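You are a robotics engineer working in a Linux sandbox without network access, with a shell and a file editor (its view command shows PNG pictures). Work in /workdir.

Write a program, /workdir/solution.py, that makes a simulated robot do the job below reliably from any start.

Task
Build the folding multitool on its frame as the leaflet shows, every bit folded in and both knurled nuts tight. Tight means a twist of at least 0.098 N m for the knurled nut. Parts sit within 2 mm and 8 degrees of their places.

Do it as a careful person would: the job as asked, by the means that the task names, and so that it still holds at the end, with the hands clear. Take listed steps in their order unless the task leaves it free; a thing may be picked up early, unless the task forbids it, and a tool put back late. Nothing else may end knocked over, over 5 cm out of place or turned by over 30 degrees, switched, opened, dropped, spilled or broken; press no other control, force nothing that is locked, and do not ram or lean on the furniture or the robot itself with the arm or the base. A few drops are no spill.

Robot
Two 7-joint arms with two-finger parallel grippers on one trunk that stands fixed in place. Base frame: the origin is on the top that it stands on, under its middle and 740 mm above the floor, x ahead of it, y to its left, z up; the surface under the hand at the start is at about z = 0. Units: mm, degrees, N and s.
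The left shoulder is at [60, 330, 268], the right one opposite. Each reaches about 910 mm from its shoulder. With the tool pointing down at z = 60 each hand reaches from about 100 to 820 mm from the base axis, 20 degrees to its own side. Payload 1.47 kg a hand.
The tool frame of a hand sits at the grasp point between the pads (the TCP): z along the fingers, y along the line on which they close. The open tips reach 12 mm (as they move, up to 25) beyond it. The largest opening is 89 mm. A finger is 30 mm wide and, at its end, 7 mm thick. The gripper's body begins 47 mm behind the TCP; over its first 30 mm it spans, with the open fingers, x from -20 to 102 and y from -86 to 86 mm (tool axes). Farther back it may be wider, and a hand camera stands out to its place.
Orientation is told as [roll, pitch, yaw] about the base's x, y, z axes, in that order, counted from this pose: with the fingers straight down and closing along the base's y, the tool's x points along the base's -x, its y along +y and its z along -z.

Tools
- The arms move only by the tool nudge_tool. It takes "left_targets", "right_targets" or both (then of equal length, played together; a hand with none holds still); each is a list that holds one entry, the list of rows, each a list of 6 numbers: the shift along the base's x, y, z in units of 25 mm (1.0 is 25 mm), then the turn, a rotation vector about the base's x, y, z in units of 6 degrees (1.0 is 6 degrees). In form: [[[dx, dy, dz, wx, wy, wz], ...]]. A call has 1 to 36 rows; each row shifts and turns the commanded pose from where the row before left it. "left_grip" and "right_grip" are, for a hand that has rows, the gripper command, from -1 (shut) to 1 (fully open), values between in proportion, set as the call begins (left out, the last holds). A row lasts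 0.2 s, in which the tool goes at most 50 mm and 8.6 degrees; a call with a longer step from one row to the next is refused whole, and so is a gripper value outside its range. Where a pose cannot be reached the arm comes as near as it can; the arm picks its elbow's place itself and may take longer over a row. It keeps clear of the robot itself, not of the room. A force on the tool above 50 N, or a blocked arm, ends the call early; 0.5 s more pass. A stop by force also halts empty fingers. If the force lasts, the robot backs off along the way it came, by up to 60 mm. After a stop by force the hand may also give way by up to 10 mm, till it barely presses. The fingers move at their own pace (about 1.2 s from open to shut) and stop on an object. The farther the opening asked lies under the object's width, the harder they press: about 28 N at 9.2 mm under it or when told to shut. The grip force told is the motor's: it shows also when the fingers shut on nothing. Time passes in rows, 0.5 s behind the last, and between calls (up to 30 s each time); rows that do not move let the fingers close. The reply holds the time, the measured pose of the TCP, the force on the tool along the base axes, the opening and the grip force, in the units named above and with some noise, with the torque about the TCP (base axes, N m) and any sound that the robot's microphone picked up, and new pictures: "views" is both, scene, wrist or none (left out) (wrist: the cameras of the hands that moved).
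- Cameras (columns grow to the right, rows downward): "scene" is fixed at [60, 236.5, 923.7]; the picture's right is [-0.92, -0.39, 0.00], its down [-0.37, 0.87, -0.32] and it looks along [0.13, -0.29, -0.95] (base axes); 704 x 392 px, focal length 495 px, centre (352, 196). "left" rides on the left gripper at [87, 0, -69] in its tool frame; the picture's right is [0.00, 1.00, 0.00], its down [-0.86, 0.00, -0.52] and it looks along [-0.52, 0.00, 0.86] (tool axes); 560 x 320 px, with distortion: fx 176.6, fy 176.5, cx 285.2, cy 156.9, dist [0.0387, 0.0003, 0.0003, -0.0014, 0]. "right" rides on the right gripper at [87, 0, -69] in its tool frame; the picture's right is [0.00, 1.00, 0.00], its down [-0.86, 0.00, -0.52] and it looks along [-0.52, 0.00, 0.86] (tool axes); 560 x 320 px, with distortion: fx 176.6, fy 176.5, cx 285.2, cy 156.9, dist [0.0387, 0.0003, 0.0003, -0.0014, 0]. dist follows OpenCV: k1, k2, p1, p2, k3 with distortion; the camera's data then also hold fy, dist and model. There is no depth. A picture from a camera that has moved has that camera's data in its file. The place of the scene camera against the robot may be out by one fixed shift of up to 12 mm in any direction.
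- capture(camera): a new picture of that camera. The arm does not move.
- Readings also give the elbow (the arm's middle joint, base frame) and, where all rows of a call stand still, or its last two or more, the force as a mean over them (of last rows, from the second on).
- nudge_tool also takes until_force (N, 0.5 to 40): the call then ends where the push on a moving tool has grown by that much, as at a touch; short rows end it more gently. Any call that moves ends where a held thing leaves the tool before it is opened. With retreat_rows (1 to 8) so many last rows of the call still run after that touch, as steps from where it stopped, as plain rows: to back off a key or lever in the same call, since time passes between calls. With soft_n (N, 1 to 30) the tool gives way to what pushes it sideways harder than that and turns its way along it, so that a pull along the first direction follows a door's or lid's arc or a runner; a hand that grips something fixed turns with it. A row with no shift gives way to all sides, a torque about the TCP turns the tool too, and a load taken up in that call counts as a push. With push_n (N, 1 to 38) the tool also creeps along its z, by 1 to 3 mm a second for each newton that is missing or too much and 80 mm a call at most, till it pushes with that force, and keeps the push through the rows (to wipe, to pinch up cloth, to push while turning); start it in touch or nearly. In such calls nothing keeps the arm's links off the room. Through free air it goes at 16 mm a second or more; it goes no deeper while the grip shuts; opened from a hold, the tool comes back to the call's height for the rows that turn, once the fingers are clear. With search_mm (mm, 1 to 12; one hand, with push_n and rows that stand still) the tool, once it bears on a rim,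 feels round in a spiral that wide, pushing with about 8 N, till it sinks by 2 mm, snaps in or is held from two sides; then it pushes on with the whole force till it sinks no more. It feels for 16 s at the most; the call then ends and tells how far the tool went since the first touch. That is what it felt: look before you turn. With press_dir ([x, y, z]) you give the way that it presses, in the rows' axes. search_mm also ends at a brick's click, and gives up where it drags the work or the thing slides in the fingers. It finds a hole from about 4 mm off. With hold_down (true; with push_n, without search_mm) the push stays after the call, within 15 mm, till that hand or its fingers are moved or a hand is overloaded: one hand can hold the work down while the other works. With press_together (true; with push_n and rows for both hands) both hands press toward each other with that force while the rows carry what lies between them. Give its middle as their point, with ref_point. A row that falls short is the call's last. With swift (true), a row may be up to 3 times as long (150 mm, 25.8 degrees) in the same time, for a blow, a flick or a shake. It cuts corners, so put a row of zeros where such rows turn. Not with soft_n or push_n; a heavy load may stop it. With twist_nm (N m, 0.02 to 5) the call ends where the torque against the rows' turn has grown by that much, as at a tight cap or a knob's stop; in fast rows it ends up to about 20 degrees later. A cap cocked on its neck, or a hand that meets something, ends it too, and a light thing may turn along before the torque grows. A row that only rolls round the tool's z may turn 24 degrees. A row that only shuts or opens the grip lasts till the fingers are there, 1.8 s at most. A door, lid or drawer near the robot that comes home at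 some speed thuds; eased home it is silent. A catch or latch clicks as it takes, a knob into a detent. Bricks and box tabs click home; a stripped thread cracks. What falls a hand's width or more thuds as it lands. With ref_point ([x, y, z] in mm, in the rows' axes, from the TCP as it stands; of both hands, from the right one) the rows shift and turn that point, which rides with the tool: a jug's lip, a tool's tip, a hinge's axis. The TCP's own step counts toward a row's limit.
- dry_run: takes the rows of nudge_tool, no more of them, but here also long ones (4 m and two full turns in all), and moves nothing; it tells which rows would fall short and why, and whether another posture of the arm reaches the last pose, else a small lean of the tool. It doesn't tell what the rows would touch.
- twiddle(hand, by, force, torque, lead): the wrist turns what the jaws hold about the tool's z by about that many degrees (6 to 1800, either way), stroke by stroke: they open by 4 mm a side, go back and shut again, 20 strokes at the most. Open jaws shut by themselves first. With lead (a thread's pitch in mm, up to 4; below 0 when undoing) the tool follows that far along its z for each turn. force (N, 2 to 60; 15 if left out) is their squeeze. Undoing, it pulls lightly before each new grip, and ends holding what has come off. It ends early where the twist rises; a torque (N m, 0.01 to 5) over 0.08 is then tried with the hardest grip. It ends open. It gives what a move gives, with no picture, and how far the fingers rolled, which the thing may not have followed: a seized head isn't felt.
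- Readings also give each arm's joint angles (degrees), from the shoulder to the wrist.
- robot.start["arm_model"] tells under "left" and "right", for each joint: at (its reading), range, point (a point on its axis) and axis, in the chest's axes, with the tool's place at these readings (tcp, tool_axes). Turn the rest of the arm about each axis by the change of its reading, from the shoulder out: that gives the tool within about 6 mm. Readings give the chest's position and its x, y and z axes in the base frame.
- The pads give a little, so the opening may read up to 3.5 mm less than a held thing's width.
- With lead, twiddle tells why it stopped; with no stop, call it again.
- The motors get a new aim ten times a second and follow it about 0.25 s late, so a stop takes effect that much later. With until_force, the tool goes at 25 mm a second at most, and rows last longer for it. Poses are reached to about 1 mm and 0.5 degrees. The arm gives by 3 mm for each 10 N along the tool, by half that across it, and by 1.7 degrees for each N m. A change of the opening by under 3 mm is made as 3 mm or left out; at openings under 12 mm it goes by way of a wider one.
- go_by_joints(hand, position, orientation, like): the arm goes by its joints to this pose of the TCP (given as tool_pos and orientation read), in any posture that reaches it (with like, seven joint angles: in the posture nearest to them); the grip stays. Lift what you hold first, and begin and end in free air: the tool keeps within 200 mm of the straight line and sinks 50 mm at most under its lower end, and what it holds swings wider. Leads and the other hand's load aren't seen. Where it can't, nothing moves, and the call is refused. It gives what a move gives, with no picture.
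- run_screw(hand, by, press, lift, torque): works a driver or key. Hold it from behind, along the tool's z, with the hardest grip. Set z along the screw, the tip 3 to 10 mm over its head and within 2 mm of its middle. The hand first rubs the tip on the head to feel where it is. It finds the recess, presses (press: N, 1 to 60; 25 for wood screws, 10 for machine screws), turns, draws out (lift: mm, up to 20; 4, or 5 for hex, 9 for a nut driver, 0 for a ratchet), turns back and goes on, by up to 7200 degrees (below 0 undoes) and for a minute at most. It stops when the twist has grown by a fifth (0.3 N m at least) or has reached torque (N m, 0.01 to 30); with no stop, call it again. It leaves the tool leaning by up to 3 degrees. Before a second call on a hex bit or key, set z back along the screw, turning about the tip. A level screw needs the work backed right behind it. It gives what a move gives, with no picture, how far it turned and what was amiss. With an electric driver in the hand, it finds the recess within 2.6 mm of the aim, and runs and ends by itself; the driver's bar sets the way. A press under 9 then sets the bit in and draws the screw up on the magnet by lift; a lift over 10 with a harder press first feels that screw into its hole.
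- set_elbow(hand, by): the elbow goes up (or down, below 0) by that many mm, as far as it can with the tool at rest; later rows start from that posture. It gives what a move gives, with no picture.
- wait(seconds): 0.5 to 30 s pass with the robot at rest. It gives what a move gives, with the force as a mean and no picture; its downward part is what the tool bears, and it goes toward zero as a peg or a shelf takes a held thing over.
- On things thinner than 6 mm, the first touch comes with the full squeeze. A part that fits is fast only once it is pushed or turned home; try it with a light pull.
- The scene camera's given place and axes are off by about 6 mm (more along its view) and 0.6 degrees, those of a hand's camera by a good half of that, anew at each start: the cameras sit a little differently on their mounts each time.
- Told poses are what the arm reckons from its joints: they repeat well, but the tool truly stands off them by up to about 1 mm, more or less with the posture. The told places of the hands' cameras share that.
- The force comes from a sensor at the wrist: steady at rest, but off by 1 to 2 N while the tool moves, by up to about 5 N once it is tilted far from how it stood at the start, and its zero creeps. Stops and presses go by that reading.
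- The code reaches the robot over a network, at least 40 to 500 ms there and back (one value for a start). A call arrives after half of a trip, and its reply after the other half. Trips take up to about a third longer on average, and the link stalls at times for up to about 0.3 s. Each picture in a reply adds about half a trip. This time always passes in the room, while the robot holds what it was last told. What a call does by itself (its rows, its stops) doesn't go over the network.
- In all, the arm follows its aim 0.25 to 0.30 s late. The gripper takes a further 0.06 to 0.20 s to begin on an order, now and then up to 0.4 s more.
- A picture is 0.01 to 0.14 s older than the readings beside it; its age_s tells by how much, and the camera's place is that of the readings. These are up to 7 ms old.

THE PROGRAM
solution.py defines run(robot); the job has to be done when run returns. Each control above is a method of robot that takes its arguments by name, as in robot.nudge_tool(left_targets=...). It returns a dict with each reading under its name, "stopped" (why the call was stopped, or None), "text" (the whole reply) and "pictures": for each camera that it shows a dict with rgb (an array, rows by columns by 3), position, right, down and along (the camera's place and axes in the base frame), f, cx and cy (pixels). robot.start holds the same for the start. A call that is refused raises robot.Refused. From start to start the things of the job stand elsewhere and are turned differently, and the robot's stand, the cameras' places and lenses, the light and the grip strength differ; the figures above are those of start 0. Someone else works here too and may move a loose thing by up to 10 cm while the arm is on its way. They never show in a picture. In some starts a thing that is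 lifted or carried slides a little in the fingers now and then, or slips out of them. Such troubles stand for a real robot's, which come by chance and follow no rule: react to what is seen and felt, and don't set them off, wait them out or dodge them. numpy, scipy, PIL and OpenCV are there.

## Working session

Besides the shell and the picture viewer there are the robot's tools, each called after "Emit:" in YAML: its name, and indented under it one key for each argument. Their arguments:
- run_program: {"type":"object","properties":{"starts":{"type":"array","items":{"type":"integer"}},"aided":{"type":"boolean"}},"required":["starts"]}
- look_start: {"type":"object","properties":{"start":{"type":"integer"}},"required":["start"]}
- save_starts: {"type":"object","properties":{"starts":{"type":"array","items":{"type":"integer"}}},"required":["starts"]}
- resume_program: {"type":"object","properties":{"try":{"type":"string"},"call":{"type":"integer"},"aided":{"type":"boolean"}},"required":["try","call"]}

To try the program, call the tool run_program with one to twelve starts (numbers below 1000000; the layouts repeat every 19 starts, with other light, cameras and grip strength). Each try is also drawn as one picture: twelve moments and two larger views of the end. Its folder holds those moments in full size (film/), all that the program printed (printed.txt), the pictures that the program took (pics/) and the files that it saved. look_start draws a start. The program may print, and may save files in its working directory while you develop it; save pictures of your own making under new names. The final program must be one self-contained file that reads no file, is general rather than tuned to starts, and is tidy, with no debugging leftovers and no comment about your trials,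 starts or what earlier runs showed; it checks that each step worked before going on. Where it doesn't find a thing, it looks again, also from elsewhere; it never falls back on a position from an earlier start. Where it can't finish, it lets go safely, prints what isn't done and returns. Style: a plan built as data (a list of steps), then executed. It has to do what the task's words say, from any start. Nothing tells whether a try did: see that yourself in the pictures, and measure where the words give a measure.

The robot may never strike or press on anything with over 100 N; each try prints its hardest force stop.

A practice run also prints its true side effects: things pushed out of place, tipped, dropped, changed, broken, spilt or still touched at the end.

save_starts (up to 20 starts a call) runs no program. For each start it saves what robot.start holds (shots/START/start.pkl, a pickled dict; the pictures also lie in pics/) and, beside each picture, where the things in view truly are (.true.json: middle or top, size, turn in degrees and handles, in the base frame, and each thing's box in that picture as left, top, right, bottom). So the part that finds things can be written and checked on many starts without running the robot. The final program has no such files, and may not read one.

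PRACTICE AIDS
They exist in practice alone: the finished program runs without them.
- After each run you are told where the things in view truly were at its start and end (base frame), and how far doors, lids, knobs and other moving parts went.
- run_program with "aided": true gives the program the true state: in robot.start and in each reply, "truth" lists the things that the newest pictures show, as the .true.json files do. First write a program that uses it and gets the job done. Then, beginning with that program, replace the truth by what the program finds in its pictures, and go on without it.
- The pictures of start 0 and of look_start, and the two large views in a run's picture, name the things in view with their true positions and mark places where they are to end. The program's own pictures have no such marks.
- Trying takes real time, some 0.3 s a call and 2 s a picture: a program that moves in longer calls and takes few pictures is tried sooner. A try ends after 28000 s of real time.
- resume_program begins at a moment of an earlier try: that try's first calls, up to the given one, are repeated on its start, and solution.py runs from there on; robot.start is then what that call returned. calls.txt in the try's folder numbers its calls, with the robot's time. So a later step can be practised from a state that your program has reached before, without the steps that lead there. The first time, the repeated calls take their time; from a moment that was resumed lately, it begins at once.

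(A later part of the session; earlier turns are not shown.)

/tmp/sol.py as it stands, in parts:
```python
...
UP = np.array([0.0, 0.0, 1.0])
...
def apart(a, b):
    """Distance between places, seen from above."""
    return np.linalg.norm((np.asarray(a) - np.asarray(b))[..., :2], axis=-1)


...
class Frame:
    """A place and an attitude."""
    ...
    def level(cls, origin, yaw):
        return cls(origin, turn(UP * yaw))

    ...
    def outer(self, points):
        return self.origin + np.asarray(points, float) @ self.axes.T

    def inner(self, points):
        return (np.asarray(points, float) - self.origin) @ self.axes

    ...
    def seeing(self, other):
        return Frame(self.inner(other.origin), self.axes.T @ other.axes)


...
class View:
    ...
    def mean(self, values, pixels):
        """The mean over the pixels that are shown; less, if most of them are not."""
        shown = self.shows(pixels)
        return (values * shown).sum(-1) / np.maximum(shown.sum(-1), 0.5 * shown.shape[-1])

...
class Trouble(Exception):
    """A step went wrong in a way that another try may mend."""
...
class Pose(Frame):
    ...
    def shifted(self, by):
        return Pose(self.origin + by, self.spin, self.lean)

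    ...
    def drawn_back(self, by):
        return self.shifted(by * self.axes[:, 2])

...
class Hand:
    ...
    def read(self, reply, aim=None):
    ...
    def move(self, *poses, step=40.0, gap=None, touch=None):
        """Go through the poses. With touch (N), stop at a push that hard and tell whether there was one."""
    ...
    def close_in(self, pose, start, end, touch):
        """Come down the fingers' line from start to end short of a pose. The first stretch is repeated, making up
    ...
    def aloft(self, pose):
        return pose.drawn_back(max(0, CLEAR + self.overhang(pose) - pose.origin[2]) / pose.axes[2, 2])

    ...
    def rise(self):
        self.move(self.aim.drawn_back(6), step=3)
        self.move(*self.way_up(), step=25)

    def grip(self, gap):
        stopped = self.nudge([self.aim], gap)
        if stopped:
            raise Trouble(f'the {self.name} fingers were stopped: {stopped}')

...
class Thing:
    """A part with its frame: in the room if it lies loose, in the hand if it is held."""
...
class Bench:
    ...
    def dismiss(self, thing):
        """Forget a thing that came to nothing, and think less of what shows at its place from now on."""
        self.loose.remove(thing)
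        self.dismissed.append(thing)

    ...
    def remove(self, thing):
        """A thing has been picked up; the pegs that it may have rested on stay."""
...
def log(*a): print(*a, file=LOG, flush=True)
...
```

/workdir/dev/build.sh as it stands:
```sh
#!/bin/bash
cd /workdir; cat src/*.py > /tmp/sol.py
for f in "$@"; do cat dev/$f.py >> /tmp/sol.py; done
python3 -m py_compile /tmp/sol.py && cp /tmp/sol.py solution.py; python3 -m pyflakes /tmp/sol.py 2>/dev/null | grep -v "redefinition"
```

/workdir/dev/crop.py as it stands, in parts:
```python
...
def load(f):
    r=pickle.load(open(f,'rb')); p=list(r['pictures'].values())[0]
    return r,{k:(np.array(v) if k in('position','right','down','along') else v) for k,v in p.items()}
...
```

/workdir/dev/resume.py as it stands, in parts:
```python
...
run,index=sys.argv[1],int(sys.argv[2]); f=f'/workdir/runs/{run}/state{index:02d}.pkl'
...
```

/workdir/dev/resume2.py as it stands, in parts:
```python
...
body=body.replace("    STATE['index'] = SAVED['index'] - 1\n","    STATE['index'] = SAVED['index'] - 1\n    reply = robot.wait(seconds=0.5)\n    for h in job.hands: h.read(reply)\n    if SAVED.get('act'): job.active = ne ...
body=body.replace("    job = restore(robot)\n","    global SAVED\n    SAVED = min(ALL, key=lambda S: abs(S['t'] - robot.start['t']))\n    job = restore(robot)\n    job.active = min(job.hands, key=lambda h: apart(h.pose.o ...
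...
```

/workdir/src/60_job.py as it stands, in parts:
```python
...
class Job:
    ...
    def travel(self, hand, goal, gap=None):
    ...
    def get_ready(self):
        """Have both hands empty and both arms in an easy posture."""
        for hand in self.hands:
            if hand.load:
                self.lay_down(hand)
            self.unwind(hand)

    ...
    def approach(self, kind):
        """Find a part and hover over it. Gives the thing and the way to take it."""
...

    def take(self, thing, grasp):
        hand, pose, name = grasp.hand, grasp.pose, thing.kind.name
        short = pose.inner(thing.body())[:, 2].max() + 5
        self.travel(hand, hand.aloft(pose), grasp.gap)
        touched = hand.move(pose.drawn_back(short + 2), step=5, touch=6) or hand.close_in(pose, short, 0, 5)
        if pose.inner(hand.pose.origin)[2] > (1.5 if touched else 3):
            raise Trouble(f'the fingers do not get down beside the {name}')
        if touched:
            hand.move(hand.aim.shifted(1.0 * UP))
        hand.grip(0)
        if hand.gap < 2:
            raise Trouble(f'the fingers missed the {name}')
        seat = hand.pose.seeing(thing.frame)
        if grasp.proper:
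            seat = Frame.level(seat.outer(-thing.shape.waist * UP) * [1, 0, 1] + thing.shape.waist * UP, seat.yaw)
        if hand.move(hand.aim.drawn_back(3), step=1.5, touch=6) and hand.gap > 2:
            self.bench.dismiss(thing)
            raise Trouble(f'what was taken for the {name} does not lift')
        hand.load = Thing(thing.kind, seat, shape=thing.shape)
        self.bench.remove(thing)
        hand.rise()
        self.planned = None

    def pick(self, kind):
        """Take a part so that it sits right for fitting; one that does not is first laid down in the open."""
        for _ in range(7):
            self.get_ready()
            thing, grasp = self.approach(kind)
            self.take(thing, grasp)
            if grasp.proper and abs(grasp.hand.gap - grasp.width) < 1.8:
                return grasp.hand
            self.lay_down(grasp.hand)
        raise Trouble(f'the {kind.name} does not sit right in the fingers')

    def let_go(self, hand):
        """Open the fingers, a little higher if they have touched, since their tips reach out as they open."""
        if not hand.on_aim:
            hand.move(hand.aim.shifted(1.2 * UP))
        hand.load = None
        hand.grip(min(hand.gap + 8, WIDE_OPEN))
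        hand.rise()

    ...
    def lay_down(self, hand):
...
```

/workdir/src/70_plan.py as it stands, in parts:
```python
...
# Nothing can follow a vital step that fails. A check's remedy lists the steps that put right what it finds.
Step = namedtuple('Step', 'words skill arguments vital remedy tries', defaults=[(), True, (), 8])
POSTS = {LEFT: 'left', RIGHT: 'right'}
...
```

```bash
cd /workdir; cat dev/ed.py; cp -r src /tmp/src_bak3; python3 - <<'E'
import re
p='src/60_job.py'; s=open(p).read()
old=s[s.index("    def take(self, thing, grasp):"):s.index("    def let_go(self, hand):")]
new='''    def take(self, thing, grasp):
        """Grip a thing and lift it. Tells whether it sits right for fitting.

        Where the fingers have been held up before, the thing is not lying as it seems, and they shut as deep as they get.
        """
        hand, pose, name = grasp.hand, grasp.pose, thing.kind.name
        short = pose.inner(thing.body())[:, 2].max() + 5
        self.travel(hand, hand.aloft(pose), grasp.gap)
        touched = hand.move(pose.drawn_back(short + 2), step=5, touch=6) or hand.close_in(pose, short, 0, 5)
        shortfall = pose.inner(hand.pose.origin)[2]
        deep = shortfall < (1.5 if touched else 3)
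        if not deep and (shortfall > 8 or all(apart(other.pose.origin, pose.origin) > 15 for other in self.failed)):
            raise Trouble(f'the fingers do not get down beside the {name}')
        if touched:
            hand.move(hand.aim.shifted(1.0 * UP))
        hand.grip(0)
        if hand.gap < 2:
            raise Trouble(f'the fingers missed the {name}')
        seat = hand.pose.seeing(thing.frame)
        if grasp.proper:
            seat = Frame.level(seat.outer(-thing.shape.waist * UP) * [1, 0, 1] + thing.shape.waist * UP, seat.yaw)
        if hand.move(hand.aim.drawn_back(3), step=1.5, touch=6) and hand.gap > 2:
            self.bench.dismiss(thing)
            raise Trouble(f'what was taken for the {name} does not lift')
        hand.load = Thing(thing.kind, seat, shape=thing.shape)
        self.bench.remove(thing)
        hand.rise()
        self.planned = None
        return deep and grasp.proper and abs(hand.gap - grasp.width) < 1.8

    def pick(self, kind):
        """Take a part so that it sits right for fitting; one that does not is first laid down in the open."""
        for _ in range(7):
            self.get_ready()
            thing, grasp = self.approach(kind)
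            if self.take(thing, grasp):
                return grasp.hand
            self.lay_down(grasp.hand)
        raise Trouble(f'the {kind.name} does not sit right in the fingers')

'''
s=s.replace(old,new); open(p,'w').write(s)
p='src/70_plan.py'; s=open(p).read()
s=s.replace("defaults=[(), True, (), 8]","defaults=[(), True, (), 12]"); open(p,'w').write(s)
E
python3 dev/resume2.py 041_start101:14:899 -- exp15; cat dev/exp15.py
```

```text
def sub(f,*pairs):
    s=open(f).read()
    for a,b in zip(pairs[::2],pairs[1::2]):
        assert s.count(a)==1,(f,a,s.count(a))
        s=s.replace(a,b)
    open(f,'w').write(s)
def between(f,a,b,new):
    s=open(f).read(); i=s.index(a); j=s.index(b,i) if b else len(s)
    open(f,'w').write(s[:i]+new+s[j:])
041_start101 call ['571', '899.3', 's', 'nudge_tool']

@hook(Job, 'pick')
def _(old, j, kind):
    hand = old(j, kind)
    if 'orange' in kind.name: print('PICKED', hand.gap); j.lay_down(hand); raise SystemExit
    return hand
```

```bash
cd /workdir; ls runs/041_start101 | head -5; cat dev/resume2.py
```

```text
calls.txt
film
film.png
log.txt
pics
import sys,pickle,base64,subprocess
# usage: resume2.py RUN:INDEX[:TIME] ... [-- exp]
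args=sys.argv[1:]; extra=args[args.index('--')+1:] if '--' in args else []; args=args[:args.index('--')] if '--' in args else args
A=[]
for a in args:
    run,index,*t=a.split(':'); S=pickle.load(open(f'/workdir/runs/{run}/state{int(index):02d}.pkl','rb')); t=float(t[0]) if t else S['t']
    calls=[l.split() for l in open(f'/workdir/runs/{run}/calls.txt') if l[0].isdigit()]
    n=min(calls,key=lambda c:abs(float(c[1])-t)+0.01*(c[3] in('dry_run','capture'))); S['t']=float(n[1]); A.append(S); print(run,'call',n[:5])
s=open('/workdir/dev/resume.py').read(); body=s[s.index('def restore'):s.index('""")')].replace('{{','{').replace('}}','}')
body=body.replace("    STATE['index'] = SAVED['index'] - 1\n","    STATE['index'] = SAVED['index'] - 1\n    reply = robot.wait(seconds=0.5)\n    for h in job.hands: h.read(reply)\n    if SAVED.get('act'): job.active = next(h for h in job.hands if h.name == SAVED['act'])\n")
body=body.replace("    job = restore(robot)\n","    global SAVED\n    SAVED = min(ALL, key=lambda S: abs(S['t'] - robot.start['t']))\n    job = restore(robot)\n    job.active = min(job.hands, key=lambda h: apart(h.pose.origin, (350, 400 * h.side, 0)) < 10)\n")
open('/workdir/dev/resumed.py','w').write(f"\nimport base64\nALL = pickle.loads(base64.b64decode({base64.b64encode(pickle.dumps(A))!r}))\n"+body)
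subprocess.run(['/workdir/dev/build.sh','debug','resumed',*extra])
```

Emit:
resume_program:
  try: "041_start101"
  call: 571
  aided: true

```text
start 101: the program ran to its end; ended at 1049 s after 96 calls; force stops 0; side effects: none; picture: runs/046_start101/film.png
truly, at the start (base frame, mm): blue hex bit middle [355.0, 214.0, 24.0], turned -90.0 degrees; brass spacer middle [245.0, -115.0, 24.0], turned -90.0 degrees; green star bit middle [300.0, 114.0, 24.0], turned -90.0 degrees; brass spacer middle [245.0, -160.0, 24.0], turned -90.0 degrees; red hex bit middle [245.0, 213.0, 24.0], turned -90.0 degrees; brass spacer middle [245.0, -205.0, 24.0], turned -90.0 degrees; purple cross bit middle [410.0, 114.0, 24.0], turned -90.0 degrees; brass spacer middle [293.0, -115.0, 24.0], turned -90.0 degrees; orange hex bit middle [300.0, 214.0, 24.0], turned -90.0 degrees; brass spacer middle [293.0, -160.0, 24.0], turned -90.0 degrees; black side plate middle [405.0, -165.0, 23.0], turned -90.0 degrees; knurled nut middle [231.0, 42.0, 14.0], turned 29.0 degrees; knurled nut middle [178.0, -268.0, 5.0], turned 71.0 degrees; multitool leaflet middle [601.0, -35.0, 133.0], turned -89.0 degrees; multitool frame middle [310.0, -5.0, 45.0], turned -90.0 degrees; multitool job board middle [335.0, -5.0, 14.0], turned -90.0 degrees
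truly, at the end (base frame, mm): blue hex bit middle [310.0, 5.0, 32.0], turned -90.0 degrees; green star bit middle [311.0, -16.0, 36.0], turned 90.0 degrees; brass spacer middle [310.0, 31.0, 47.0], turned -81.0 degrees; red hex bit middle [311.0, 5.0, 42.0], turned -88.0 degrees; brass spacer middle [245.0, -205.0, 24.0], turned -90.0 degrees; purple cross bit middle [311.0, -16.0, 46.0], turned 90.0 degrees; brass spacer middle [311.0, -42.0, 32.0], turned -81.0 degrees; orange hex bit middle [399.0, -8.0, 12.0], turned 139.0 degrees; brass spacer middle [321.0, -19.0, 32.0], turned -101.0 degrees; black side plate middle [405.0, -165.0, 23.0], turned -90.0 degrees; knurled nut middle [231.0, 42.0, 14.0], turned 29.0 degrees; knurled nut middle [178.0, -268.0, 5.0], turned 71.0 degrees; multitool job board middle [335.0, -5.0, 14.0], turned -90.0 degrees; multitool frame middle [310.0, -5.0, 45.0], turned -89.0 degrees; multitool leaflet middle [601.0, -35.0, 133.0], turned -89.0 degrees
put the orange bit on the left post: the fingers do not get down beside the orange bit
PICKED 13.5
```

```bash
cd /workdir; ls runs/041_start101 | grep -v "^v\|^state" ; cat runs/041_start101/printed.txt | head -20; grep -n "^== \|TROUBLE\|FELT\|LETGO\|^ON" runs/041_start101/log.txt | cut -c1-150 | head -70; python3 - <<'E'
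import pickle,glob
for f in sorted(glob.glob('/workdir/runs/041_start101/v*.pkl'))[40::6]:
    d=pickle.load(open(f,'rb'))
    print(f[-8:],[tuple(map(round,t['centre'])) for t in d['truth'] if 'spacer' in t['name']])
E
```

```text
calls.txt
film
film.png
log.txt
pics
printed.txt
solution.py
put a spacer on the left post: the spacer has slid in the fingers
put the orange bit on the left post: the orange bit slipped out of the fingers
put the orange bit on the left post: the fingers do not get down beside the orange bit
put the orange bit on the left post: the orange bit slipped out of the fingers
put the orange bit on the left post: the orange bit does not sit right in the fingers
put the orange bit on the left post: the orange bit does not sit right in the fingers
put the orange bit on the left post: the orange bit slipped out of the fingers
put the orange bit on the left post: the orange bit does not sit right in the fingers
put the orange bit on the left post: the orange bit does not sit right in the fingers
Not done: put the orange bit on the left post; fold the orange bit in; put a spacer on the right post; square the bits up; put the side plate on both posts; have every bit folded in under the plate; start a nut on the left post; tighten the left nut; start a nut on the right post; tighten the right nut; have every bit still folded in; take the hands away
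3:== withdraw
9:== get_bearings
85:== thread blue bit 1 0
114:ON blue bit miss [-0.11 -0.13 -4.6 ]
119:LETGO blue bit foot 31.0 F [0.5, 0.1, 0.0]
123:== straighten blue bit 1
128:== thread spacer -1 0
162:ON spacer miss [ 0.09 -0.47 -3.8 ]
168:LETGO spacer foot 31.0 F [-0.5, -0.2, -0.1]
172:== thread green bit -1 1
207:ON green bit miss [-0.77 -0.39 -5.9 ]
213:LETGO green bit foot 34.7 F [0.7, 0.0, 0.3]
217:== straighten green bit -1
222:== thread spacer 1 1
249:TROUBLE the spacer has slid in the fingers
250:== recover the spacer has slid in the fingers
256:LETGO spacer foot 10.9 F [-0.4, -0.4, -0.2]
260:== thread spacer 1 1
291:ON spacer miss [ 0.22 -0.13 -4.7 ]
299:LETGO spacer foot 35.6 F [-0.5, -0.4, -0.2]
303:== thread red bit 1 2
338:ON red bit miss [-0.3   0.34 -4.6 ]
343:LETGO red bit foot 40.3 F [-0.4, -0.5, -0.3]
347:== straighten red bit 1
352:== thread spacer -1 2
387:ON spacer miss [ 2.42  1.51 -4.6 ]
399:LETGO spacer foot 40.4 F [-0.2, 1.1, 0.2]
403:== thread purple bit -1 3
439:ON purple bit miss [-0.03 -0.19 -3.9 ]
447:LETGO purple bit foot 44.9 F [0.6, 0.1, -0.8]
451:== straighten purple bit -1
456:== thread spacer 1 3
488:ON spacer miss [ 0.11  0.11 -4.6 ]
493:LETGO spacer foot 45.6 F [-0.3, -0.4, -0.2]
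497:== thread orange bit 1 4
517:TROUBLE the orange bit slipped out of the fingers
518:== recover the orange bit slipped out of the fingers
539:== thread orange bit 1 4
567:TROUBLE the fingers do not get down beside the orange bit
568:== recover the fingers do not get down beside the orange bit
573:== thread orange bit 1 4
605:LETGO orange bit foot 10.2 F [0.5, -0.2, 0.2]
633:LETGO orange bit foot 10.5 F [0.7, -0.2, 0.2]
662:LETGO orange bit foot 9.7 F [0.5, -0.3, 0.3]
688:LETGO orange bit foot 10.2 F [0.4, -0.1, 0.1]
715:TROUBLE the orange bit slipped out of the fingers
716:== recover the orange bit slipped out of the fingers
736:== thread orange bit 1 4
762:LETGO orange bit foot 9.8 F [0.9, -0.3, 0.0]
790:LETGO orange bit foot 10.4 F [-0.4, -0.7, -0.6]
815:LETGO orange bit foot 9.8 F [-0.6, -0.8, -0.5]
840:LETGO orange bit foot 9.6 F [-0.4, -0.7, -0.5]
869:LETGO orange bit foot 9.9 F [-0.5, -0.7, -0.7]
895:LETGO orange bit foot 10.3 F [-0.4, -0.5, -0.7]
921:LETGO orange bit foot 10.3 F [-0.4, -0.6, -0.7]
925:TROUBLE the orange bit does not sit right in the fingers
926:== recover the orange bit does not sit right in the fingers
930:== thread orange bit 1 4
954:LETGO orange bit foot 10.5 F [-0.4, -0.9, -0.6]
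983:LETGO orange bit foot 10.3 F [-0.3, -0.8, -0.6]
1012:LETGO orange bit foot 9.5 F [-0.5, -0.6, -0.6]
1040:LETGO orange bit foot 9.2 F [-0.3, -0.7, -0.6]
1065:LETGO orange bit foot 9.9 F [-0.5, -0.5, -0.3]
1093:LETGO orange bit foot 9.6 F [-0.4, -0.6, -0.6]
1120:LETGO orange bit foot 9.1 F [-0.5, -0.6, -0.2]
1124:TROUBLE the orange bit does not sit right in the fingers
1125:== recover the orange bit does not sit right in the fingers
1129:== thread orange bit 1 4
1154:LETGO orange bit foot 10.5 F [-0.3, -0.5, -0.6]
1179:LETGO orange bit foot 10.0 F [-0.5, -0.6, -0.6]
v041.pkl [(311, 32, 37), (245, -160, 24), (245, -205, 24), (310, -42, 32), (293, -160, 24)]
v047.pkl [(310, 32, 37), (245, -160, 24), (245, -205, 24), (310, -42, 32), (311, -128, 79)]
v053.pkl [(310, 32, 37), (245, -160, 24), (245, -205, 24), (311, -43, 35), (321, -19, 33)]
v059.pkl [(310, 32, 37), (310, 32, 47), (245, -205, 24), (311, -42, 35), (321, -18, 33)]
v065.pkl [(310, 32, 37), (310, 32, 47), (245, -205, 24), (311, -42, 35), (321, -18, 33)]
v071.pkl [(310, 32, 37), (310, 31, 47), (245, -205, 24), (311, -42, 32), (321, -19, 32)]
v077.pkl [(310, 32, 37), (310, 31, 47), (245, -205, 24), (311, -42, 32), (321, -19, 32)]
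v083.pkl [(310, 32, 37), (310, 31, 47), (245, -205, 24), (311, -42, 32), (321, -19, 32)]
v089.pkl [(310, 32, 37), (310, 31, 47), (245, -205, 24), (311, -42, 32), (321, -19, 32)]
v095.pkl [(310, 32, 37), (310, 31, 47), (245, -205, 24), (311, -42, 32), (321, -19, 32)]
v101.pkl [(310, 32, 37), (310, 31, 47), (245, -205, 24), (311, -42, 32), (321, -19, 32)]
v107.pkl [(310, 32, 37), (310, 31, 47), (245, -205, 24), (311, -42, 32), (321, -19, 32)]
v113.pkl [(310, 32, 37), (310, 31, 47), (245, -205, 24), (311, -42, 32), (321, -19, 32)]
v119.pkl [(310, 32, 37), (310, 31, 47), (245, -205, 24), (311, -42, 32), (321, -19, 32)]
v125.pkl [(310, 32, 37), (310, 31, 47), (245, -205, 24), (311, -42, 32), (321, -19, 32)]
v131.pkl [(310, 32, 37), (310, 31, 47), (245, -205, 24), (311, -42, 32), (321, -19, 32)]
v137.pkl [(310, 32, 37), (310, 31, 47), (245, -205, 24), (311, -42, 32), (321, -19, 32)]
v143.pkl [(310, 32, 37), (310, 31, 47), (245, -205, 24), (311, -42, 32), (321, -19, 32)]
v149.pkl [(310, 32, 37), (310, 31, 47), (245, -205, 24), (311, -42, 32), (321, -19, 32)]
```

```bash
cd /workdir; sed -n 352,452p runs/041_start101/log.txt | sed 's/ E \[.*J \[[^]]*\]//' | cut -c1-260; grep -h "^ON" runs/0[34]*/log.txt | awk '{gsub(/[\[\]]/," "); n=NF; x=$(n-2); y=$(n-1); d=sqrt(x*x+y*y); print $2, int(d*2)/2}' | sort | uniq -c | awk '{printf "%s:%s:%s  ",$2,$3,$1}'
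```

```text
== thread spacer -1 2
GRASP right [ 292.99 -164.02   14.5 ] -90 lean 0 gap 23 cost 1.0 True
    r t589 [ 292.9 -251.    75.8] -89.6 [0. 0.] F [-0.3, -0.3, -0.3] M [0.04, -0.04, 0.0] g 22.4 0.0 
    r t591 [ 293.  -251.    75.8] -90.1 [0. 0.] F [-0.3, -0.4, -0.3] M [0.06, -0.04, -0.01] g 22.4 0.0 
  view 45
    r t594 [ 292.4 -163.9   75.7] -90.0 [0. 0.] F [-0.3, -0.4, -0.2] M [0.06, -0.04, 0.0] g 22.4 0.2 
    r t595 [ 292.5 -164.3   75.7] -90.0 [0. 0.] F [-0.4, -0.3, -0.3] M [0.05, -0.05, 0.0] g 22.4 0.0 
  view 46
MEAS spacer 0 True 1.90 [ 293.42 -161.95   26.  ] y0.0 t0.0 [45, 46] TRUE [293.0, -160.0, 24.0] y-90.0 t0
GRASP right [ 293.42 -161.95   20.5 ] -90 lean 0 gap 23 cost -2.0 True
    r t599 [ 293.8 -162.4   75.7] -90.0 [0. 0.] F [-0.3, -0.5, -0.3] M [0.06, -0.04, 0.0] g 22.4 0.1 
    r t601 [ 293.2 -161.4   75.7] -90.0 [0. 0.] F [-0.3, -0.5, -0.3] M [0.06, -0.05, 0.0] g 22.4 0.0 
    r t603 [ 292.9 -161.7   32.3] -90.0 [0.1 0.1] F [-0.3, -0.4, -0.1] M [0.07, -0.04, 0.0] g 22.4 0.0 
    r t605 [ 293.8 -162.1   27.1] -90.0 [0.1 0.1] F [-0.3, -0.4, -0.1] M [0.06, -0.05, 0.0] g 22.4 0.0 
    r t608 [ 293.1 -162.1   20.7] -90.0 [-0.3 -0.1] F [-0.5, -0.4, -0.1] M [0.06, -0.07, 0.01] g 22.4 0.1 
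    r t610 [ 293.  -162.    20.7] -90.0 [-0.3 -0.1] F [-0.9, -0.4, -0.1] M [0.06, -0.04, 0.01] g 11.9 26.7 
    r t611 [ 293.4 -162.    23. ] -90.0 [-0.3 -0.2] F [-0.5, -0.5, -0.6] M [0.06, -0.05, 0.0] g 11.9 27.2 
    r t613 [ 293.1 -162.1   29.7] -90.0 [-0.3 -0.2] F [-0.5, -0.4, -0.2] M [0.07, -0.07, 0.0] g 11.9 26.6 
    r t615 [ 293.  -161.8   76.1] -90.0 [-0.4 -0.2] F [-0.4, -0.2, -0.3] M [0.04, -0.07, -0.01] g 11.9 26.9 
    r t617 [ 310.4 -130.4   75.8] -89.5 [0.1 0. ] F [-0.5, -0.5, -0.3] M [0.08, -0.08, 0.0] g 11.9 26.8 
    r t619 [ 310.3 -130.6   75.8] -89.5 [0.1 0. ] F [-0.3, -0.5, -0.3] M [0.07, -0.05, -0.01] g 11.9 27.2 
  view 47
POST -1 [310.21 -43.12  65.  ] off [0.63 0.47] merit 0.90 47
SEAT spacer [-0.07  0.    5.3 ] diff [-1.43  0.07  0.  ] yaw -0.0 merit 0.65 47 TRUEDIFF [-2.5  0.7  0.4] t1
    r t622 [309.6 -42.5  75.9] -89.5 [0.2 0. ] F [-0.3, -0.4, -0.2] M [0.05, -0.04, 0.0] g 11.9 27.0 
    r t624 [310.3 -42.6  70.4] -90.0 [0.2 0. ] F [-0.2, -0.6, -0.2] M [0.08, -0.02, 0.0] g 11.9 26.9 
    r t625 [310.4 -42.6  70.5] -90.0 [0.2 0. ] F [-0.2, -0.5, -0.2] M [0.08, -0.02, 0.0] g 11.9 27.1 
    r t627 [310.4 -42.5  67.3] -90.0 [0.2 0. ] F [-0.4, -0.5, -0.3] M [0.08, -0.05, 0.0] g 11.9 26.7 
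    r t629 [310.6 -43.1  67.2] -89.5 [-0.2 -0.2] F [-0.4, -0.3, -0.3] M [0.04, -0.06, 0.0] g 11.9 26.8 
    r t632 [310.5 -42.8  64.7] -89.5 [-0.2 -0.2] F [-0.5, -0.5, 0.2] M [0.09, -0.08, 0.0] g 11.9 26.7 stopped in row 7 (right hand): the force on the tool changed by as much as was asked; the 
    r t634 [310.8 -42.8  64.7] -89.5 [-0.2 -0.2] F [-0.4, -0.9, 0.3] M [0.09, -0.05, 0.0] g 11.9 27.2 stopped in row 4 (right hand): the force on the tool changed by as much as was asked; the 
    r t652 [311.9 -42.5  64.6] -88.4 [ 0.3 -0.4] F [-2.2, 1.3, 8.8] M [0.13, 0.0, -0.01] g 11.9 27.0 
SEARCH None ["right joints allow a turn about the tool's z of: [220.0, -130.0]", 'the right tool went since the first touch: [0.9, 0.1, 0.1]']
    r t654 [313.1 -41.4  63.3] -89.4 [ 0.5 -0.3] F [-2.9, 1.1, 13.5] M [0.15, 0.02, -0.01] g 11.9 26.2 
    r t655 [312.6 -41.7  60.1] -89.4 [ 0.5 -0.3] F [-2.3, 1.9, 11.2] M [0.11, 0.02, -0.01] g 11.9 26.8 
ON spacer miss [ 2.42  1.51 -4.6 ]
    r t659 [311.3 -43.7  40.5] -89.4 [ 0.4 -0.1] F [-0.4, 2.3, 0.5] M [0.17, -0.01, 0.0] g 11.6 27.0 stopped in row 11 (right hand): the force on the tool changed by as much as was asked; the
    r t660 [311.2 -44.3  40.8] -89.9 [0. 0.] F [-0.3, 2.4, 1.8] M [0.14, 0.0, 0.0] g 11.6 27.0 
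    r t662 [311.1 -44.3  40.8] -89.9 [0. 0.] F [-0.4, 2.6, 1.7] M [0.13, -0.01, -0.01] g 11.6 26.5 
    r t664 [311.1 -44.3  40.7] -89.9 [0. 0.] F [-0.4, 2.6, 1.7] M [0.14, -0.01, -0.01] g 11.6 27.3 
    r t666 [311.5 -44.   40.6] -89.8 [-0.1  0.1] F [-1.2, 2.3, 1.9] M [0.12, 0.01, 0.0] g 11.6 27.1 
    r t668 [311.6 -43.9  40.5] -89.8 [-0.   0.1] F [-0.9, 2.6, 1.6] M [0.12, 0.03, 0.0] g 11.6 26.9 
    r t670 [310.7 -43.6  40.1] -89.9 [-0.1  0.1] F [-0.3, 2.2, 1.7] M [0.09, -0.03, 0.0] g 11.6 27.1 
    r t672 [310.7 -43.7  40.1] -89.9 [-0.1  0.1] F [-0.2, 2.2, 1.8] M [0.1, -0.01, -0.01] g 11.6 27.0 
    r t673 [310.7 -43.7  40.1] -89.9 [-0.1  0.1] F [-0.2, 2.2, 1.8] M [0.1, -0.01, 0.0] g 11.6 27.3 
    r t675 [310.6 -43.5  40.1] -89.9 [-0.2  0.1] F [-0.2, 1.1, 0.2] M [0.07, -0.01, 0.0] g 11.6 26.8 
EASE [-0.04  1.79] dt 15 True
LETGO spacer foot 40.4 F [-0.2, 1.1, 0.2]
    r t677 [310.6 -43.6  40. ] -89.9 [-0.2  0.1] F [-0.2, -0.4, 0.0] M [0.06, -0.03, 0.0] g 20.5 0.0 
    r t678 [310.8 -43.4  45.6] -89.9 [-0.2  0.1] F [-0.4, -0.4, -0.1] M [0.05, -0.06, -0.01] g 20.5 0.1 
    r t680 [310.9 -44.2  75.6] -89.9 [-0.2  0.1] F [-0.2, -0.5, -0.4] M [0.08, -0.04, -0.01] g 20.5 0.0 
== thread purple bit -1 3
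    r t684 [ 349.3 -401.2  169.9] -134.7 [-0.1 -0. ] F [-0.4, -0.5, -0.2] M [0.08, -0.05, -0.02] g 20.5 0.1 
GRASP left [411.91 140.61  14.5 ] 90 lean 0 gap 25 cost 3.1 True
    l t688 [411.6 201.6  76.5] 90.1 [-0.2  0.2] F [0.6, 0.0, 0.2] M [0.0, 0.09, 0.0] g 25.1 0.0 
    l t690 [411.5 201.8  76.4] 90.1 [ 0.  -0.3] F [0.6, -0.1, 0.1] M [0.02, 0.09, -0.01] g 25.1 0.0 
  view 48
    l t693 [411.6 141.1  76.2] 90.1 [ 0.  -0.3] F [0.5, -0.1, 0.2] M [0.0, 0.06, -0.01] g 25.1 0.0 
    l t694 [411.8 141.2  76.3] 90.2 [ 0.  -0.3] F [0.4, 0.0, 0.2] M [-0.01, 0.06, -0.01] g 25.1 0.1 
  view 49
MEAS purple bit 0 True 1.83 [410.37 139.17  26.  ] y-89.6 t0.0 [48, 49] TRUE [410.0, 113.0, 24.0] y-90.0 t0
GRASP left [410.37 139.17  20.5 ] 90 lean 0 gap 25 cost -0.9 True
    l t698 [409.9 139.2  75.7] 90.2 [0.1 0.1] F [0.7, -0.1, -0.1] M [0.02, 0.1, -0.01] g 25.1 0.1 
    l t700 [410.  139.3  75.9] 90.2 [0.1 0.1] F [0.6, -0.2, 0.0] M [0.03, 0.09, -0.01] g 25.1 0.0 
    l t703 [410.8 139.6  32.2] 90.2 [0.2 0.1] F [0.7, 0.0, 0.2] M [0.01, 0.09, 0.01] g 25.1 0.0 
    l t705 [411.  139.5  26.9] 90.2 [0.1 0.1] F [0.6, 0.0, 0.0] M [-0.02, 0.09, 0.0] g 25.1 0.1 
    l t707 [410.  138.9  28.1] 90.2 [0.1 0.1] F [0.4, -0.1, 0.1] M [0.02, 0.05, -0.01] g 25.1 0.0 
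    l t710 [411.1 139.6  27. ] 90.7 [0.1 0.1] F [0.5, -0.2, 0.0] M [0.03, 0.06, 0.0] g 25.1 0.1 
    l t712 [410.4 138.2  28.1] 90.7 [-0.3 -0.1] F [0.8, -0.3, 0.2] M [0.04, 0.12, 0.0] g 25.1 0.0 
    l t714 [410.  139.3  26.5] 90.2 [-0.3 -0. ] F [0.5, -0.4, 0.1] M [0.06, 0.06, -0.01] g 25.1 0.1 
    l t716 [410.1 139.3  19.1] 90.2 [-0.3 -0. ] F [0.7, -0.2, 0.2] M [0.04, 0.09, 0.0] g 25.1 0.1 
    l t718 [410.  139.7  19.2] 90.1 [-0.   0.1] F [0.8, 0.1, 0.2] M [0.0, 0.08, 0.0] g 13.5 27.0 
    l t720 [409.9 139.8  22.5] 90.1 [-0.   0.1] F [0.7, -0.3, 0.0] M [0.05, 0.1, 0.0] g 13.5 26.8 
    l t722 [409.9 139.6  28.9] 90.1 [-0.   0.1] F [0.7, -0.1, -0.2] M [0.03, 0.1, -0.01] g 13.5 27.1 
    l t724 [410.1 139.7  75.8] 90.1 [-0.   0.1] F [0.6, -0.2, 0.1] M [0.02, 0.1, -0.01] g 13.5 26.8 
    l t728 [361.3  10.8  75.7] 176.0 [0.  0.2] F [0.5, 0.2, -0.1] M [-0.01, 0.07, -0.01] g 13.5 27.2 
    l t731 [ 309.  -129.4   75.9] 269.7 [-0.1  0.3] F [0.6, 0.0, -0.1] M [-0.01, 0.09, -0.01] g 13.5 27.1 
    l t733 [ 309.  -129.4   75.9] 269.6 [-0.1  0.3] F [0.6, 0.0, -0.1] M [-0.01, 0.08, -0.01] g 13.5 26.8 
  view 50
POST -1 [311.18 -42.23  65.  ] off [1.6  1.35] merit 0.93 50
SEAT purple bit [-0.54  0.    6.8 ] diff [-0.34  0.24 -0.  ] yaw 0.8 merit 0.56 50 TRUEDIFF [ 0.6  0.3 -0.2] t1
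    l t736 [310.9 -42.4  75.1] 269.1 [-0.  -0.1] F [0.7, -0.1, 0.0] M [0.02, 0.11, 0.0] g 13.5 26.6 
    l t738 [310.8 -42.4  68.7] 269.1 [-0.  -0.1] F [0.6, -0.1, 0.1] M [0.03, 0.09, -0.01] g 13.5 27.2 
    l t739 [311.  -42.4  68.8] 269.1 [-0.  -0.2] F [0.6, -0.1, 0.1] M [0.01, 0.09, -0.01] g 13.5 26.8 
    l t741 [311.2 -42.8  65.1] 269.1 [-0.  -0.2] F [0.5, -0.2, 0.0] M [0.02, 0.07, 0.0] g 13.5 26.2 
    l t744 [311.4 -42.8  62.5] 269.1 [ 0.1 -0.1] F [0.5, 0.6, 0.5] M [0.02, 0.09, 0.0] g 13.5 27.7 stopped in row 7 (left hand): the force on the tool changed by as much as was asked; the c
    l t745 [311.1 -43.   59.3] 269.1 [ 0.1 -0.1] F [0.6, 0.4, -0.1] M [0.03, 0.11, 0.0] g 13.5 26.8 
ON purple bit miss [-0.03 -0.19 -3.9 ]
    l t748 [311.2 -42.8  57. ] 269.1 [-0.  -0.1] F [0.5, 0.6, 0.3] M [0.02, 0.12, 0.0] g 13.5 27.0 stopped in row 6 (left hand): the force on the tool changed by as much as was asked; the c
    l t750 [311.3 -42.7  56.9] 269.1 [ 0.1 -0.1] F [0.2, 1.2, 0.5] M [0.04, 0.12, 0.0] g 13.5 26.7 stopped in row 5 (left hand): the force on the tool changed by as much as was asked; the c
    l t754 [311.1 -41.9  39.2] 269.1 [-0.2  0.2] F [0.4, 0.2, 1.1] M [-0.03, 0.07, 0.0] g 13.5 26.6 stopped in row 2 (left hand): it sank and bears again, or is held from two sides; the comm
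SEARCH stopped in row 2 (left hand): it sank and bears again, or is held from two sides; the commanded pose is now the measured one ["left joints allow a turn about the tool's z of: [360.0, -30.0]", 'the left tool went since the first touch: [-0.8, 1.6, -17.6]
    l t755 [310.8 -41.6  43. ] 269.1 [-0.2  0.2] F [0.6, 0.1, -0.9] M [-0.05, 0.09, -0.01] g 13.5 26.9 
    l t757 [310.9 -41.7  43.1] 269.1 [-0.3  0.2] F [0.6, 0.1, -0.8] M [-0.03, 0.09, 0.0] g 13.5 27.2 
EASE [0.06 0.15] dt 2 True
LETGO purple bit foot 44.9 F [0.6, 0.1, -0.8]
    l t759 [311.1 -41.8  43.8] 269.1 [-0.3  0.2] F [0.6, 0.3, 0.0] M [-0.04, 0.1, -0.01] g 22.1 0.1 
    l t760 [310.9 -41.6  49.7] 269.1 [-0.3  0.2] F [0.5, 0.0, -0.1] M [0.01, 0.08, -0.01] g 22.1 0.1 
    l t763 [310.9 -41.8  76.3] 269.1 [-0.3  0.2] F [0.5, 0.1, 0.3] M [-0.01, 0.07, -0.01] g 22.1 0.0 
== straighten purple bit -1
    l t764 [308.2 -63.8  76.4] 269.0 [-0.  -0.2] F [0.4, 0.1, 0.0] M [-0.02, 0.06, 0.0] g 25.1 0.0 
blue:0:53  blue:0.5:6  green:0:40  green:0.5:19  green:1:1  nut:0:92  nut:0.5:23  nut:1:1  orange:0:45  orange:0.5:9  orange:1:4  plate:0:42  plate:0.5:12  plate:1:1  plate:1.5:3  plate:2:2  purple:0:40  purple:0.5:18  purple:1:1  purple:1.5:1  red:0:55  red:0.5:4  red:1:1  spacer:0:237  spacer:0.5:52  spacer:1:6  spacer:1.5:1  spacer:2:1  spacer:2.5:1  
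```

```bash
cd /workdir; cat > dev/t_seatstat.py <<'E'
import re,glob,numpy as np,collections
R=collections.defaultdict(list)
for f in sorted(glob.glob('runs/03[5-9]*/log.txt')+glob.glob('runs/04[01]*/log.txt')):
    L=open(f).read().split('\n')
    for i,l in enumerate(L):
        m=re.match(r'SEAT (\w+).*?\[(.*?)\] diff \[(.*?)\] yaw (\S+) merit (\S+) (\d+) TRUEDIFF \[(.*?)\]',l)
        if m:
            k=m[1] if m[1] in('spacer','nut','plate') else 'bit'
            on=next((x for x in L[i+1:i+40] if x.startswith(('ON','TROUBLE','SEAT'))),'')
            srch=any(x.startswith('SEARCH') for x in L[i+1:i+1+L[i+1:].index(on)]) if on else False
            R[k].append((f.split('/')[1],int(m[6]),np.array(m[3].split(),float),np.array(m[7].split(),float),float(m[5]),on[:50],srch))
for k,v in R.items():
    d=np.array([x[2] for x in v]); t=np.array([x[3] for x in v])
    print(k,len(v),'diff',d.mean(0).round(2),d.std(0).round(2),'true',t.mean(0).round(2),t.std(0).round(2),'corr',np.corrcoef(d[:,0],t[:,0])[0,1].round(2),'searches',sum(x[6] for x in v))
    for x in v:
        if abs(x[2][0]-np.median(d[:,0]))>0.95 or x[6]: print('   ',*x)
E
python3 dev/t_seatstat.py | cut -c1-170
```

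```text
nut 70 diff [-0.03  0.    0.  ] [0.38 0.23 0.  ] true [0.02 0.09 0.07] [0.4  0.43 0.33] corr 0.26 searches 0
    038_start70 73 [-1.03  0.17  0.  ] [-0.4  0.6  0. ] 0.32 ON nut miss [-0.45  0.19 -1.5 ] False
bit 178 diff [0.05 0.15 0.  ] [0.58 0.32 0.  ] true [0.33 0.15 0.13] [0.52 0.59 0.41] corr 0.11 searches 20
    038_start57 47 [-0.22  0.12 -0.  ] [ 0.3 -1.1  0.3] 0.62 ON purple bit miss [  0.1    0.41 -20.4 ] True
    038_start60 42 [-0.42  0.26 -0.  ] [ 0.1 -0.7  0.3] 0.67 ON red bit miss [  0.13   0.97 -26.3 ] True
    038_start60 57 [-0.72 -0.07 -0.  ] [0.1 0.2 0.6] 0.75 ON orange bit miss [ -0.24  -0.19 -15.4 ] True
    038_start64 34 [-0.01 -0.24  0.  ] [-0.2 -0.  -0. ] 0.7 ON green bit miss [ -0.46   0.1  -31.4 ] True
    038_start64 48 [ 0.53 -0.11 -0.  ] [0.6 0.6 0.6] 0.71 ON purple bit miss [ -0.38   0.83 -21.39] True
    038_start66 33 [0.58 0.14 0.  ] [0.5 0.1 0.5] 0.74 ON green bit miss [  0.1    0.11 -31.2 ] True
    038_start70 34 [-1.21  0.17  0.  ] [-0.3  0.1  0.3] 0.69 ON green bit miss [ 0.12  0.19 -5.5 ] False
    038_start70 48 [-1.08  0.23 -0.  ] [-0.   0.  -0.2] 0.67 ON purple bit miss [ 0.09  0.28 -4.5 ] False
    038_start70 55 [-1.17 -0.01  0.  ] [-0.3  0.1  0.6] 0.74 ON orange bit miss [ 0.22  0.06 -5.3 ] False
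    039_start57 54 [-1.1   0.16 -0.  ] [ 0.8  0.6 -0.4] 0.71 ON orange bit miss [  0.24   1.36 -15.3 ] True
    039_start59 40 [1.17 0.03 0.  ] [ 0.1 -0.5  0.2] 0.67 ON red bit miss [ 0.01  0.01 -5.1 ] False
    039_start64 34 [-0.23  0.37 -0.  ] [-0.2  0.7  0. ] 0.74 ON green bit miss [ -0.02   0.15 -31.2 ] True
    039_start66 47 [ 0.54  0.05 -0.  ] [ 0.6 -0.1  0.9] 0.69 ON purple bit miss [  0.17   0.06 -21.  ] True
    039_start66 61 [2.51 0.05 0.  ] [-1.6  1.   2.4] 0.66 ON orange bit miss [ 0.24  0.55 -4.82] False
    039_start70 34 [-1.16  0.35 -0.  ] [ 0.3 -0.1 -0. ] 0.72 ON green bit miss [-0.18 -0.53 -4.7 ] False
    039_start70 48 [-0.71  0.14  0.  ] [ 0.3 -0.   0.4] 0.69 ON purple bit miss [ -0.15   0.43 -20.8 ] True
    039_start70 56 [-0.93 -0.01  0.  ] [ 0.1 -0.3  0. ] 0.74 ON orange bit miss [-0.04 -0.07 -4.5 ] False
    039_start75 33 [ 0.24 -0.28  0.  ] [ 0.5 -0.1  0.8] 0.68 ON green bit miss [ -0.11   0.36 -31.6 ] True
    039_start75 48 [ 0.11 -0.39  0.  ] [ 0.8 -0.7  0.3] 0.66 ON purple bit miss [  0.05   0.54 -20.7 ] True
    040_start57 54 [-0.76 -0.33  0.  ] [ 0.3 -0.1  0.3] 0.73 ON orange bit miss [ -0.62   1.06 -15.5 ] True
    040_start60 49 [-0.06  0.33 -0.  ] [ 0.  -0.6 -0.1] 0.66 ON purple bit miss [ -1.17  -1.49 -20.9 ] True
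    040_start60 57 [-1.08  0.3  -0.  ] [0.8 0.2 0.4] 0.76 ON orange bit miss [ 0.17  0.62 -4.6 ] False
    040_start62 55 [-0.93  0.58 -0.  ] [-0.3  1.2  0.4] 0.74 ON orange bit miss [-0.19  0.08 -3.9 ] False
    040_start64 34 [ 0.14  0.82 -0.  ] [ 0.  -0.1  0.2] 0.72 ON green bit miss [ -0.62   0.27 -31.8 ] True
    040_start66 26 [1.05 0.35 0.  ] [1.2 0.6 0.4] 0.69 ON blue bit miss [ 0.08  0.02 -5.8 ] False
    040_start66 33 [ 0.36  0.04 -0.  ] [0.9 1.  0.2] 0.72 ON green bit miss [ -0.12   0.18 -31.5 ] True
    040_start66 55 [ 1.32 -0.13  0.  ] [-0.3 -0.3 -0. ] 0.72 ON orange bit miss [ 0.05  0.05 -4.3 ] False
    040_start70 34 [-0.94 -0.09  0.  ] [-0.7  0.7  0.5] 0.63 ON green bit miss [-0.32  0.44 -3.5 ] False
    040_start70 56 [-1.37 -0.83  0.  ] [-0.4  0.2  0.1] 0.74 ON orange bit miss [ 0.05 -0.07 -5.  ] False
    040_start75 33 [ 0.27 -0.14  0.  ] [ 0.7 -0.8  0.1] 0.66 ON green bit miss [ -0.47   0.74 -31.1 ] True
    041_start101 43 [ 1.41  0.65 -0.  ] [-0.9  1.4  1.1] 0.72 ON red bit miss [-0.3   0.34 -4.6 ] False
    041_start104 54 [-0.93  0.19 -0.  ] [-0.3 -0.2 -0.7] 0.69 ON orange bit miss [-0.21  0.34 -5.3 ] False
    041_start109 26 [ 1.21 -0.51 -0.  ] [-0.  -0.3 -0.1] 0.67 ON blue bit miss [ 0.05  0.12 -4.6 ] False
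    041_start109 33 [ 0.28 -0.25  0.  ] [ 0.7  0.9 -0. ] 0.67 ON green bit miss [ -0.4    0.76 -31.1 ] True
    041_start112 33 [ 0.4   0.39 -0.  ] [ 1.7  1.4 -0.2] 0.68 ON green bit miss [  0.37   0.63 -31.5 ] True
    041_start112 40 [-0.99  0.27 -0.  ] [ 0.7  0.6 -0.9] 0.66 ON red bit miss [-0.21 -0.21 -5.  ] False
    041_start112 47 [ 0.71  0.22 -0.  ] [1.4 0.3 0.1] 0.64 ON purple bit miss [ -0.1    0.56 -21.09] True
    041_start96 26 [ 1.02  0.46 -0.  ] [0.1 0.1 0.4] 0.71 ON blue bit miss [-0.1  0.2 -4.5] False
    041_start96 40 [ 1.29  0.52 -0.  ] [0.2 0.8 0.7] 0.76 ON red bit miss [-0.22 -0.06 -5.2 ] False
spacer 180 diff [0.27 0.04 0.  ] [0.46 0.32 0.  ] true [-0.01 -0.    0.13] [0.56 0.38 0.31] corr 0.53 searches 17
    038_start57 37 [1.34 0.27 0.  ] [1.1 0.6 0.6] 0.58 ON spacer miss [ 0.5   0.06 -5.4 ] False
    038_start57 44 [ 0.24 -0.13 -0.  ] [-0.5 -0.3  0.8] 0.67 ON spacer miss [  0.02   0.08 -25.6 ] True
    038_start60 62 [ 0.47 -0.27 -0.  ] [ 0.6 -0.4  0.2] 0.66 ON spacer miss [  0.81  -0.21 -15.7 ] True
    038_start70 31 [-1.15  0.27 -0.  ] [ 0.2  0.3 -0.4] 0.57 ON spacer miss [ 0.37  0.19 -4.7 ] False
    038_start70 38 [-0.63  0.38 -0.  ] [-0.2  0.4  0.3] 0.64 ON spacer miss [ -0.11   0.54 -30.8 ] True
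    038_start70 52 [-0.16  0.22  0.  ] [ 0.1 -0.1  0.3] 0.64 ON spacer miss [  0.22  -0.25 -19.8 ] True
    038_start70 60 [ 0.59 -0.01  0.  ] [ 0.8  0.1 -0.4] 0.67 ON spacer miss [ -0.63  -1.13 -15.29] True
    038_start75 45 [-0.01 -0.3  -0.  ] [0.5 0.3 0.5] 0.68 ON spacer miss [  0.    -1.48 -25.2 ] True
    039_start70 31 [-0.83  0.52 -0.  ] [-0.2  0.9 -0.4] 0.59 ON spacer miss [-0.28  0.2  -4.09] False
    040_start57 59 [-0.04  0.42  0.  ] [-0.  -0.1  0.4] 0.43 ON spacer miss [  1.01   0.   -14.6 ] True
    040_start60 30 [-0.77  0.6  -0.  ] [-0.9 -0.2  0.1] 0.49 ON spacer miss [-0.3  -0.65 -5.1 ] False
    040_start60 46 [ 0.04  0.38 -0.  ] [-0.4 -0.4 -0.2] 0.6 ON spacer miss [ 1.63  0.69 -4.3 ] True
    040_start60 61 [-0.17  0.49 -0.  ] [ 0.6 -0.2  0.1] 0.61 ON spacer miss [ 0.32  2.12 -4.2 ] True
    040_start66 52 [ 0.23 -0.03  0.  ] [-0.4  0.   0.2] 0.57 ON spacer miss [  0.39  -0.79 -21.1 ] True
    041_start101 30 [-1.31  0.41  0.  ] [-2.3  0.4  0.2] 0.56 ON spacer miss [ 0.09 -0.47 -3.8 ] False
    041_start101 47 [-1.43  0.07  0.  ] [-2.5  0.7  0.4] 0.65 ON spacer miss [ 2.42  1.51 -4.6 ] True
    041_start101 54 [-1.25  0.68 -0.  ] [-2.1  0.9  0.2] 0.63 ON spacer miss [ 0.11  0.11 -4.6 ] False
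    041_start102 59 [-0.01  0.   -0.  ] [0.3 0.5 0.7] 0.62 ON spacer miss [  0.47   0.4  -14.9 ] True
    041_start106 51 [ 0.55  0.66 -0.  ] [ 0.1 -0.   0.2] 0.63 ON spacer miss [  0.95  -0.34 -20.2 ] True
    041_start109 58 [-0.69 -0.11  0.  ] [ 0.  -0.1  0.6] 0.46 ON spacer miss [ 0.31 -0.17 -3.4 ] False
    041_start112 30 [-1.23  0.53 -0.  ] [ 0.7  0.2 -0.2] 0.56 ON spacer miss [-0.85 -0.11 -4.9 ] False
    041_start112 44 [-0.95  0.54  0.  ] [-0.5  0.  -0.2] 0.53 ON spacer miss [ 0.06 -0.35 -4.4 ] False
    041_start113 52 [0.07 0.49 0.  ] [ 0.1 -0.2 -0. ] 0.54 ON spacer miss [  0.42   0.66 -19.9 ] True
    041_start97 38 [-0.    0.06 -0.  ] [ 0.   0.3 -0.1] 0.6 SEAT spacer [-0.23  0.    5.9 ] diff [0.32 0.26 0. True
    041_start97 39 [0.32 0.26 0.  ] [ 0.1 -0.1  0.2] 0.52 ON spacer miss [ -1.39  -0.56 -29.  ] True
    041_start97 46 [ 0.38 -0.05  0.  ] [ 1.   0.5 -0.3] 0.61 ON spacer miss [  0.18  -0.75 -24.2 ] True
plate 72 diff [-0.78 -0.01  0.  ] [0.38 0.23 0.  ] true [-0.17 -0.04  0.02] [0.42 0.38 0.35] corr 0.5 searches 5
    039_start60 69 [-1.31 -0.17  0.  ] [-1.3  0.2  0.4] 0.64 ON plate miss [ -0.32  -1.52 -10.5 ] True
    041_start103 87 [-2.11 -0.34  0.  ] [-0.5 -0.8 -0.8] 0.46 SEAT plate [-0.13  0.    4.3 ] diff [-1.26 -0.45   False
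    041_start103 88 [-1.26 -0.45  0.  ] [-0.2  0.1 -0.7] 0.6 ON plate miss [ 0.03 -0.99 -9.3 ] True
    041_start106 64 [-0.88  0.2  -0.  ] [-0.4  0.3  0.6] 0.52 ON plate miss [ -0.31  -2.21 -10.5 ] True
    041_start112 64 [-1.2  -0.06  0.  ] [-0.   0.1  0.1] 0.52 ON plate miss [ -0.41  -1.49 -10.5 ] True
    041_start96 63 [0.35 0.45 0.  ] [ 0.  -0.   0.6] 0.54 SEAT plate [0.43 0.   4.4 ] diff [-0.16  0.36  0.  False
    041_start97 66 [-0.75  0.04 -0.  ] [-0.5  0.   0.7] 0.52 ON plate miss [ -0.22  -2.08 -10.3 ] True
```

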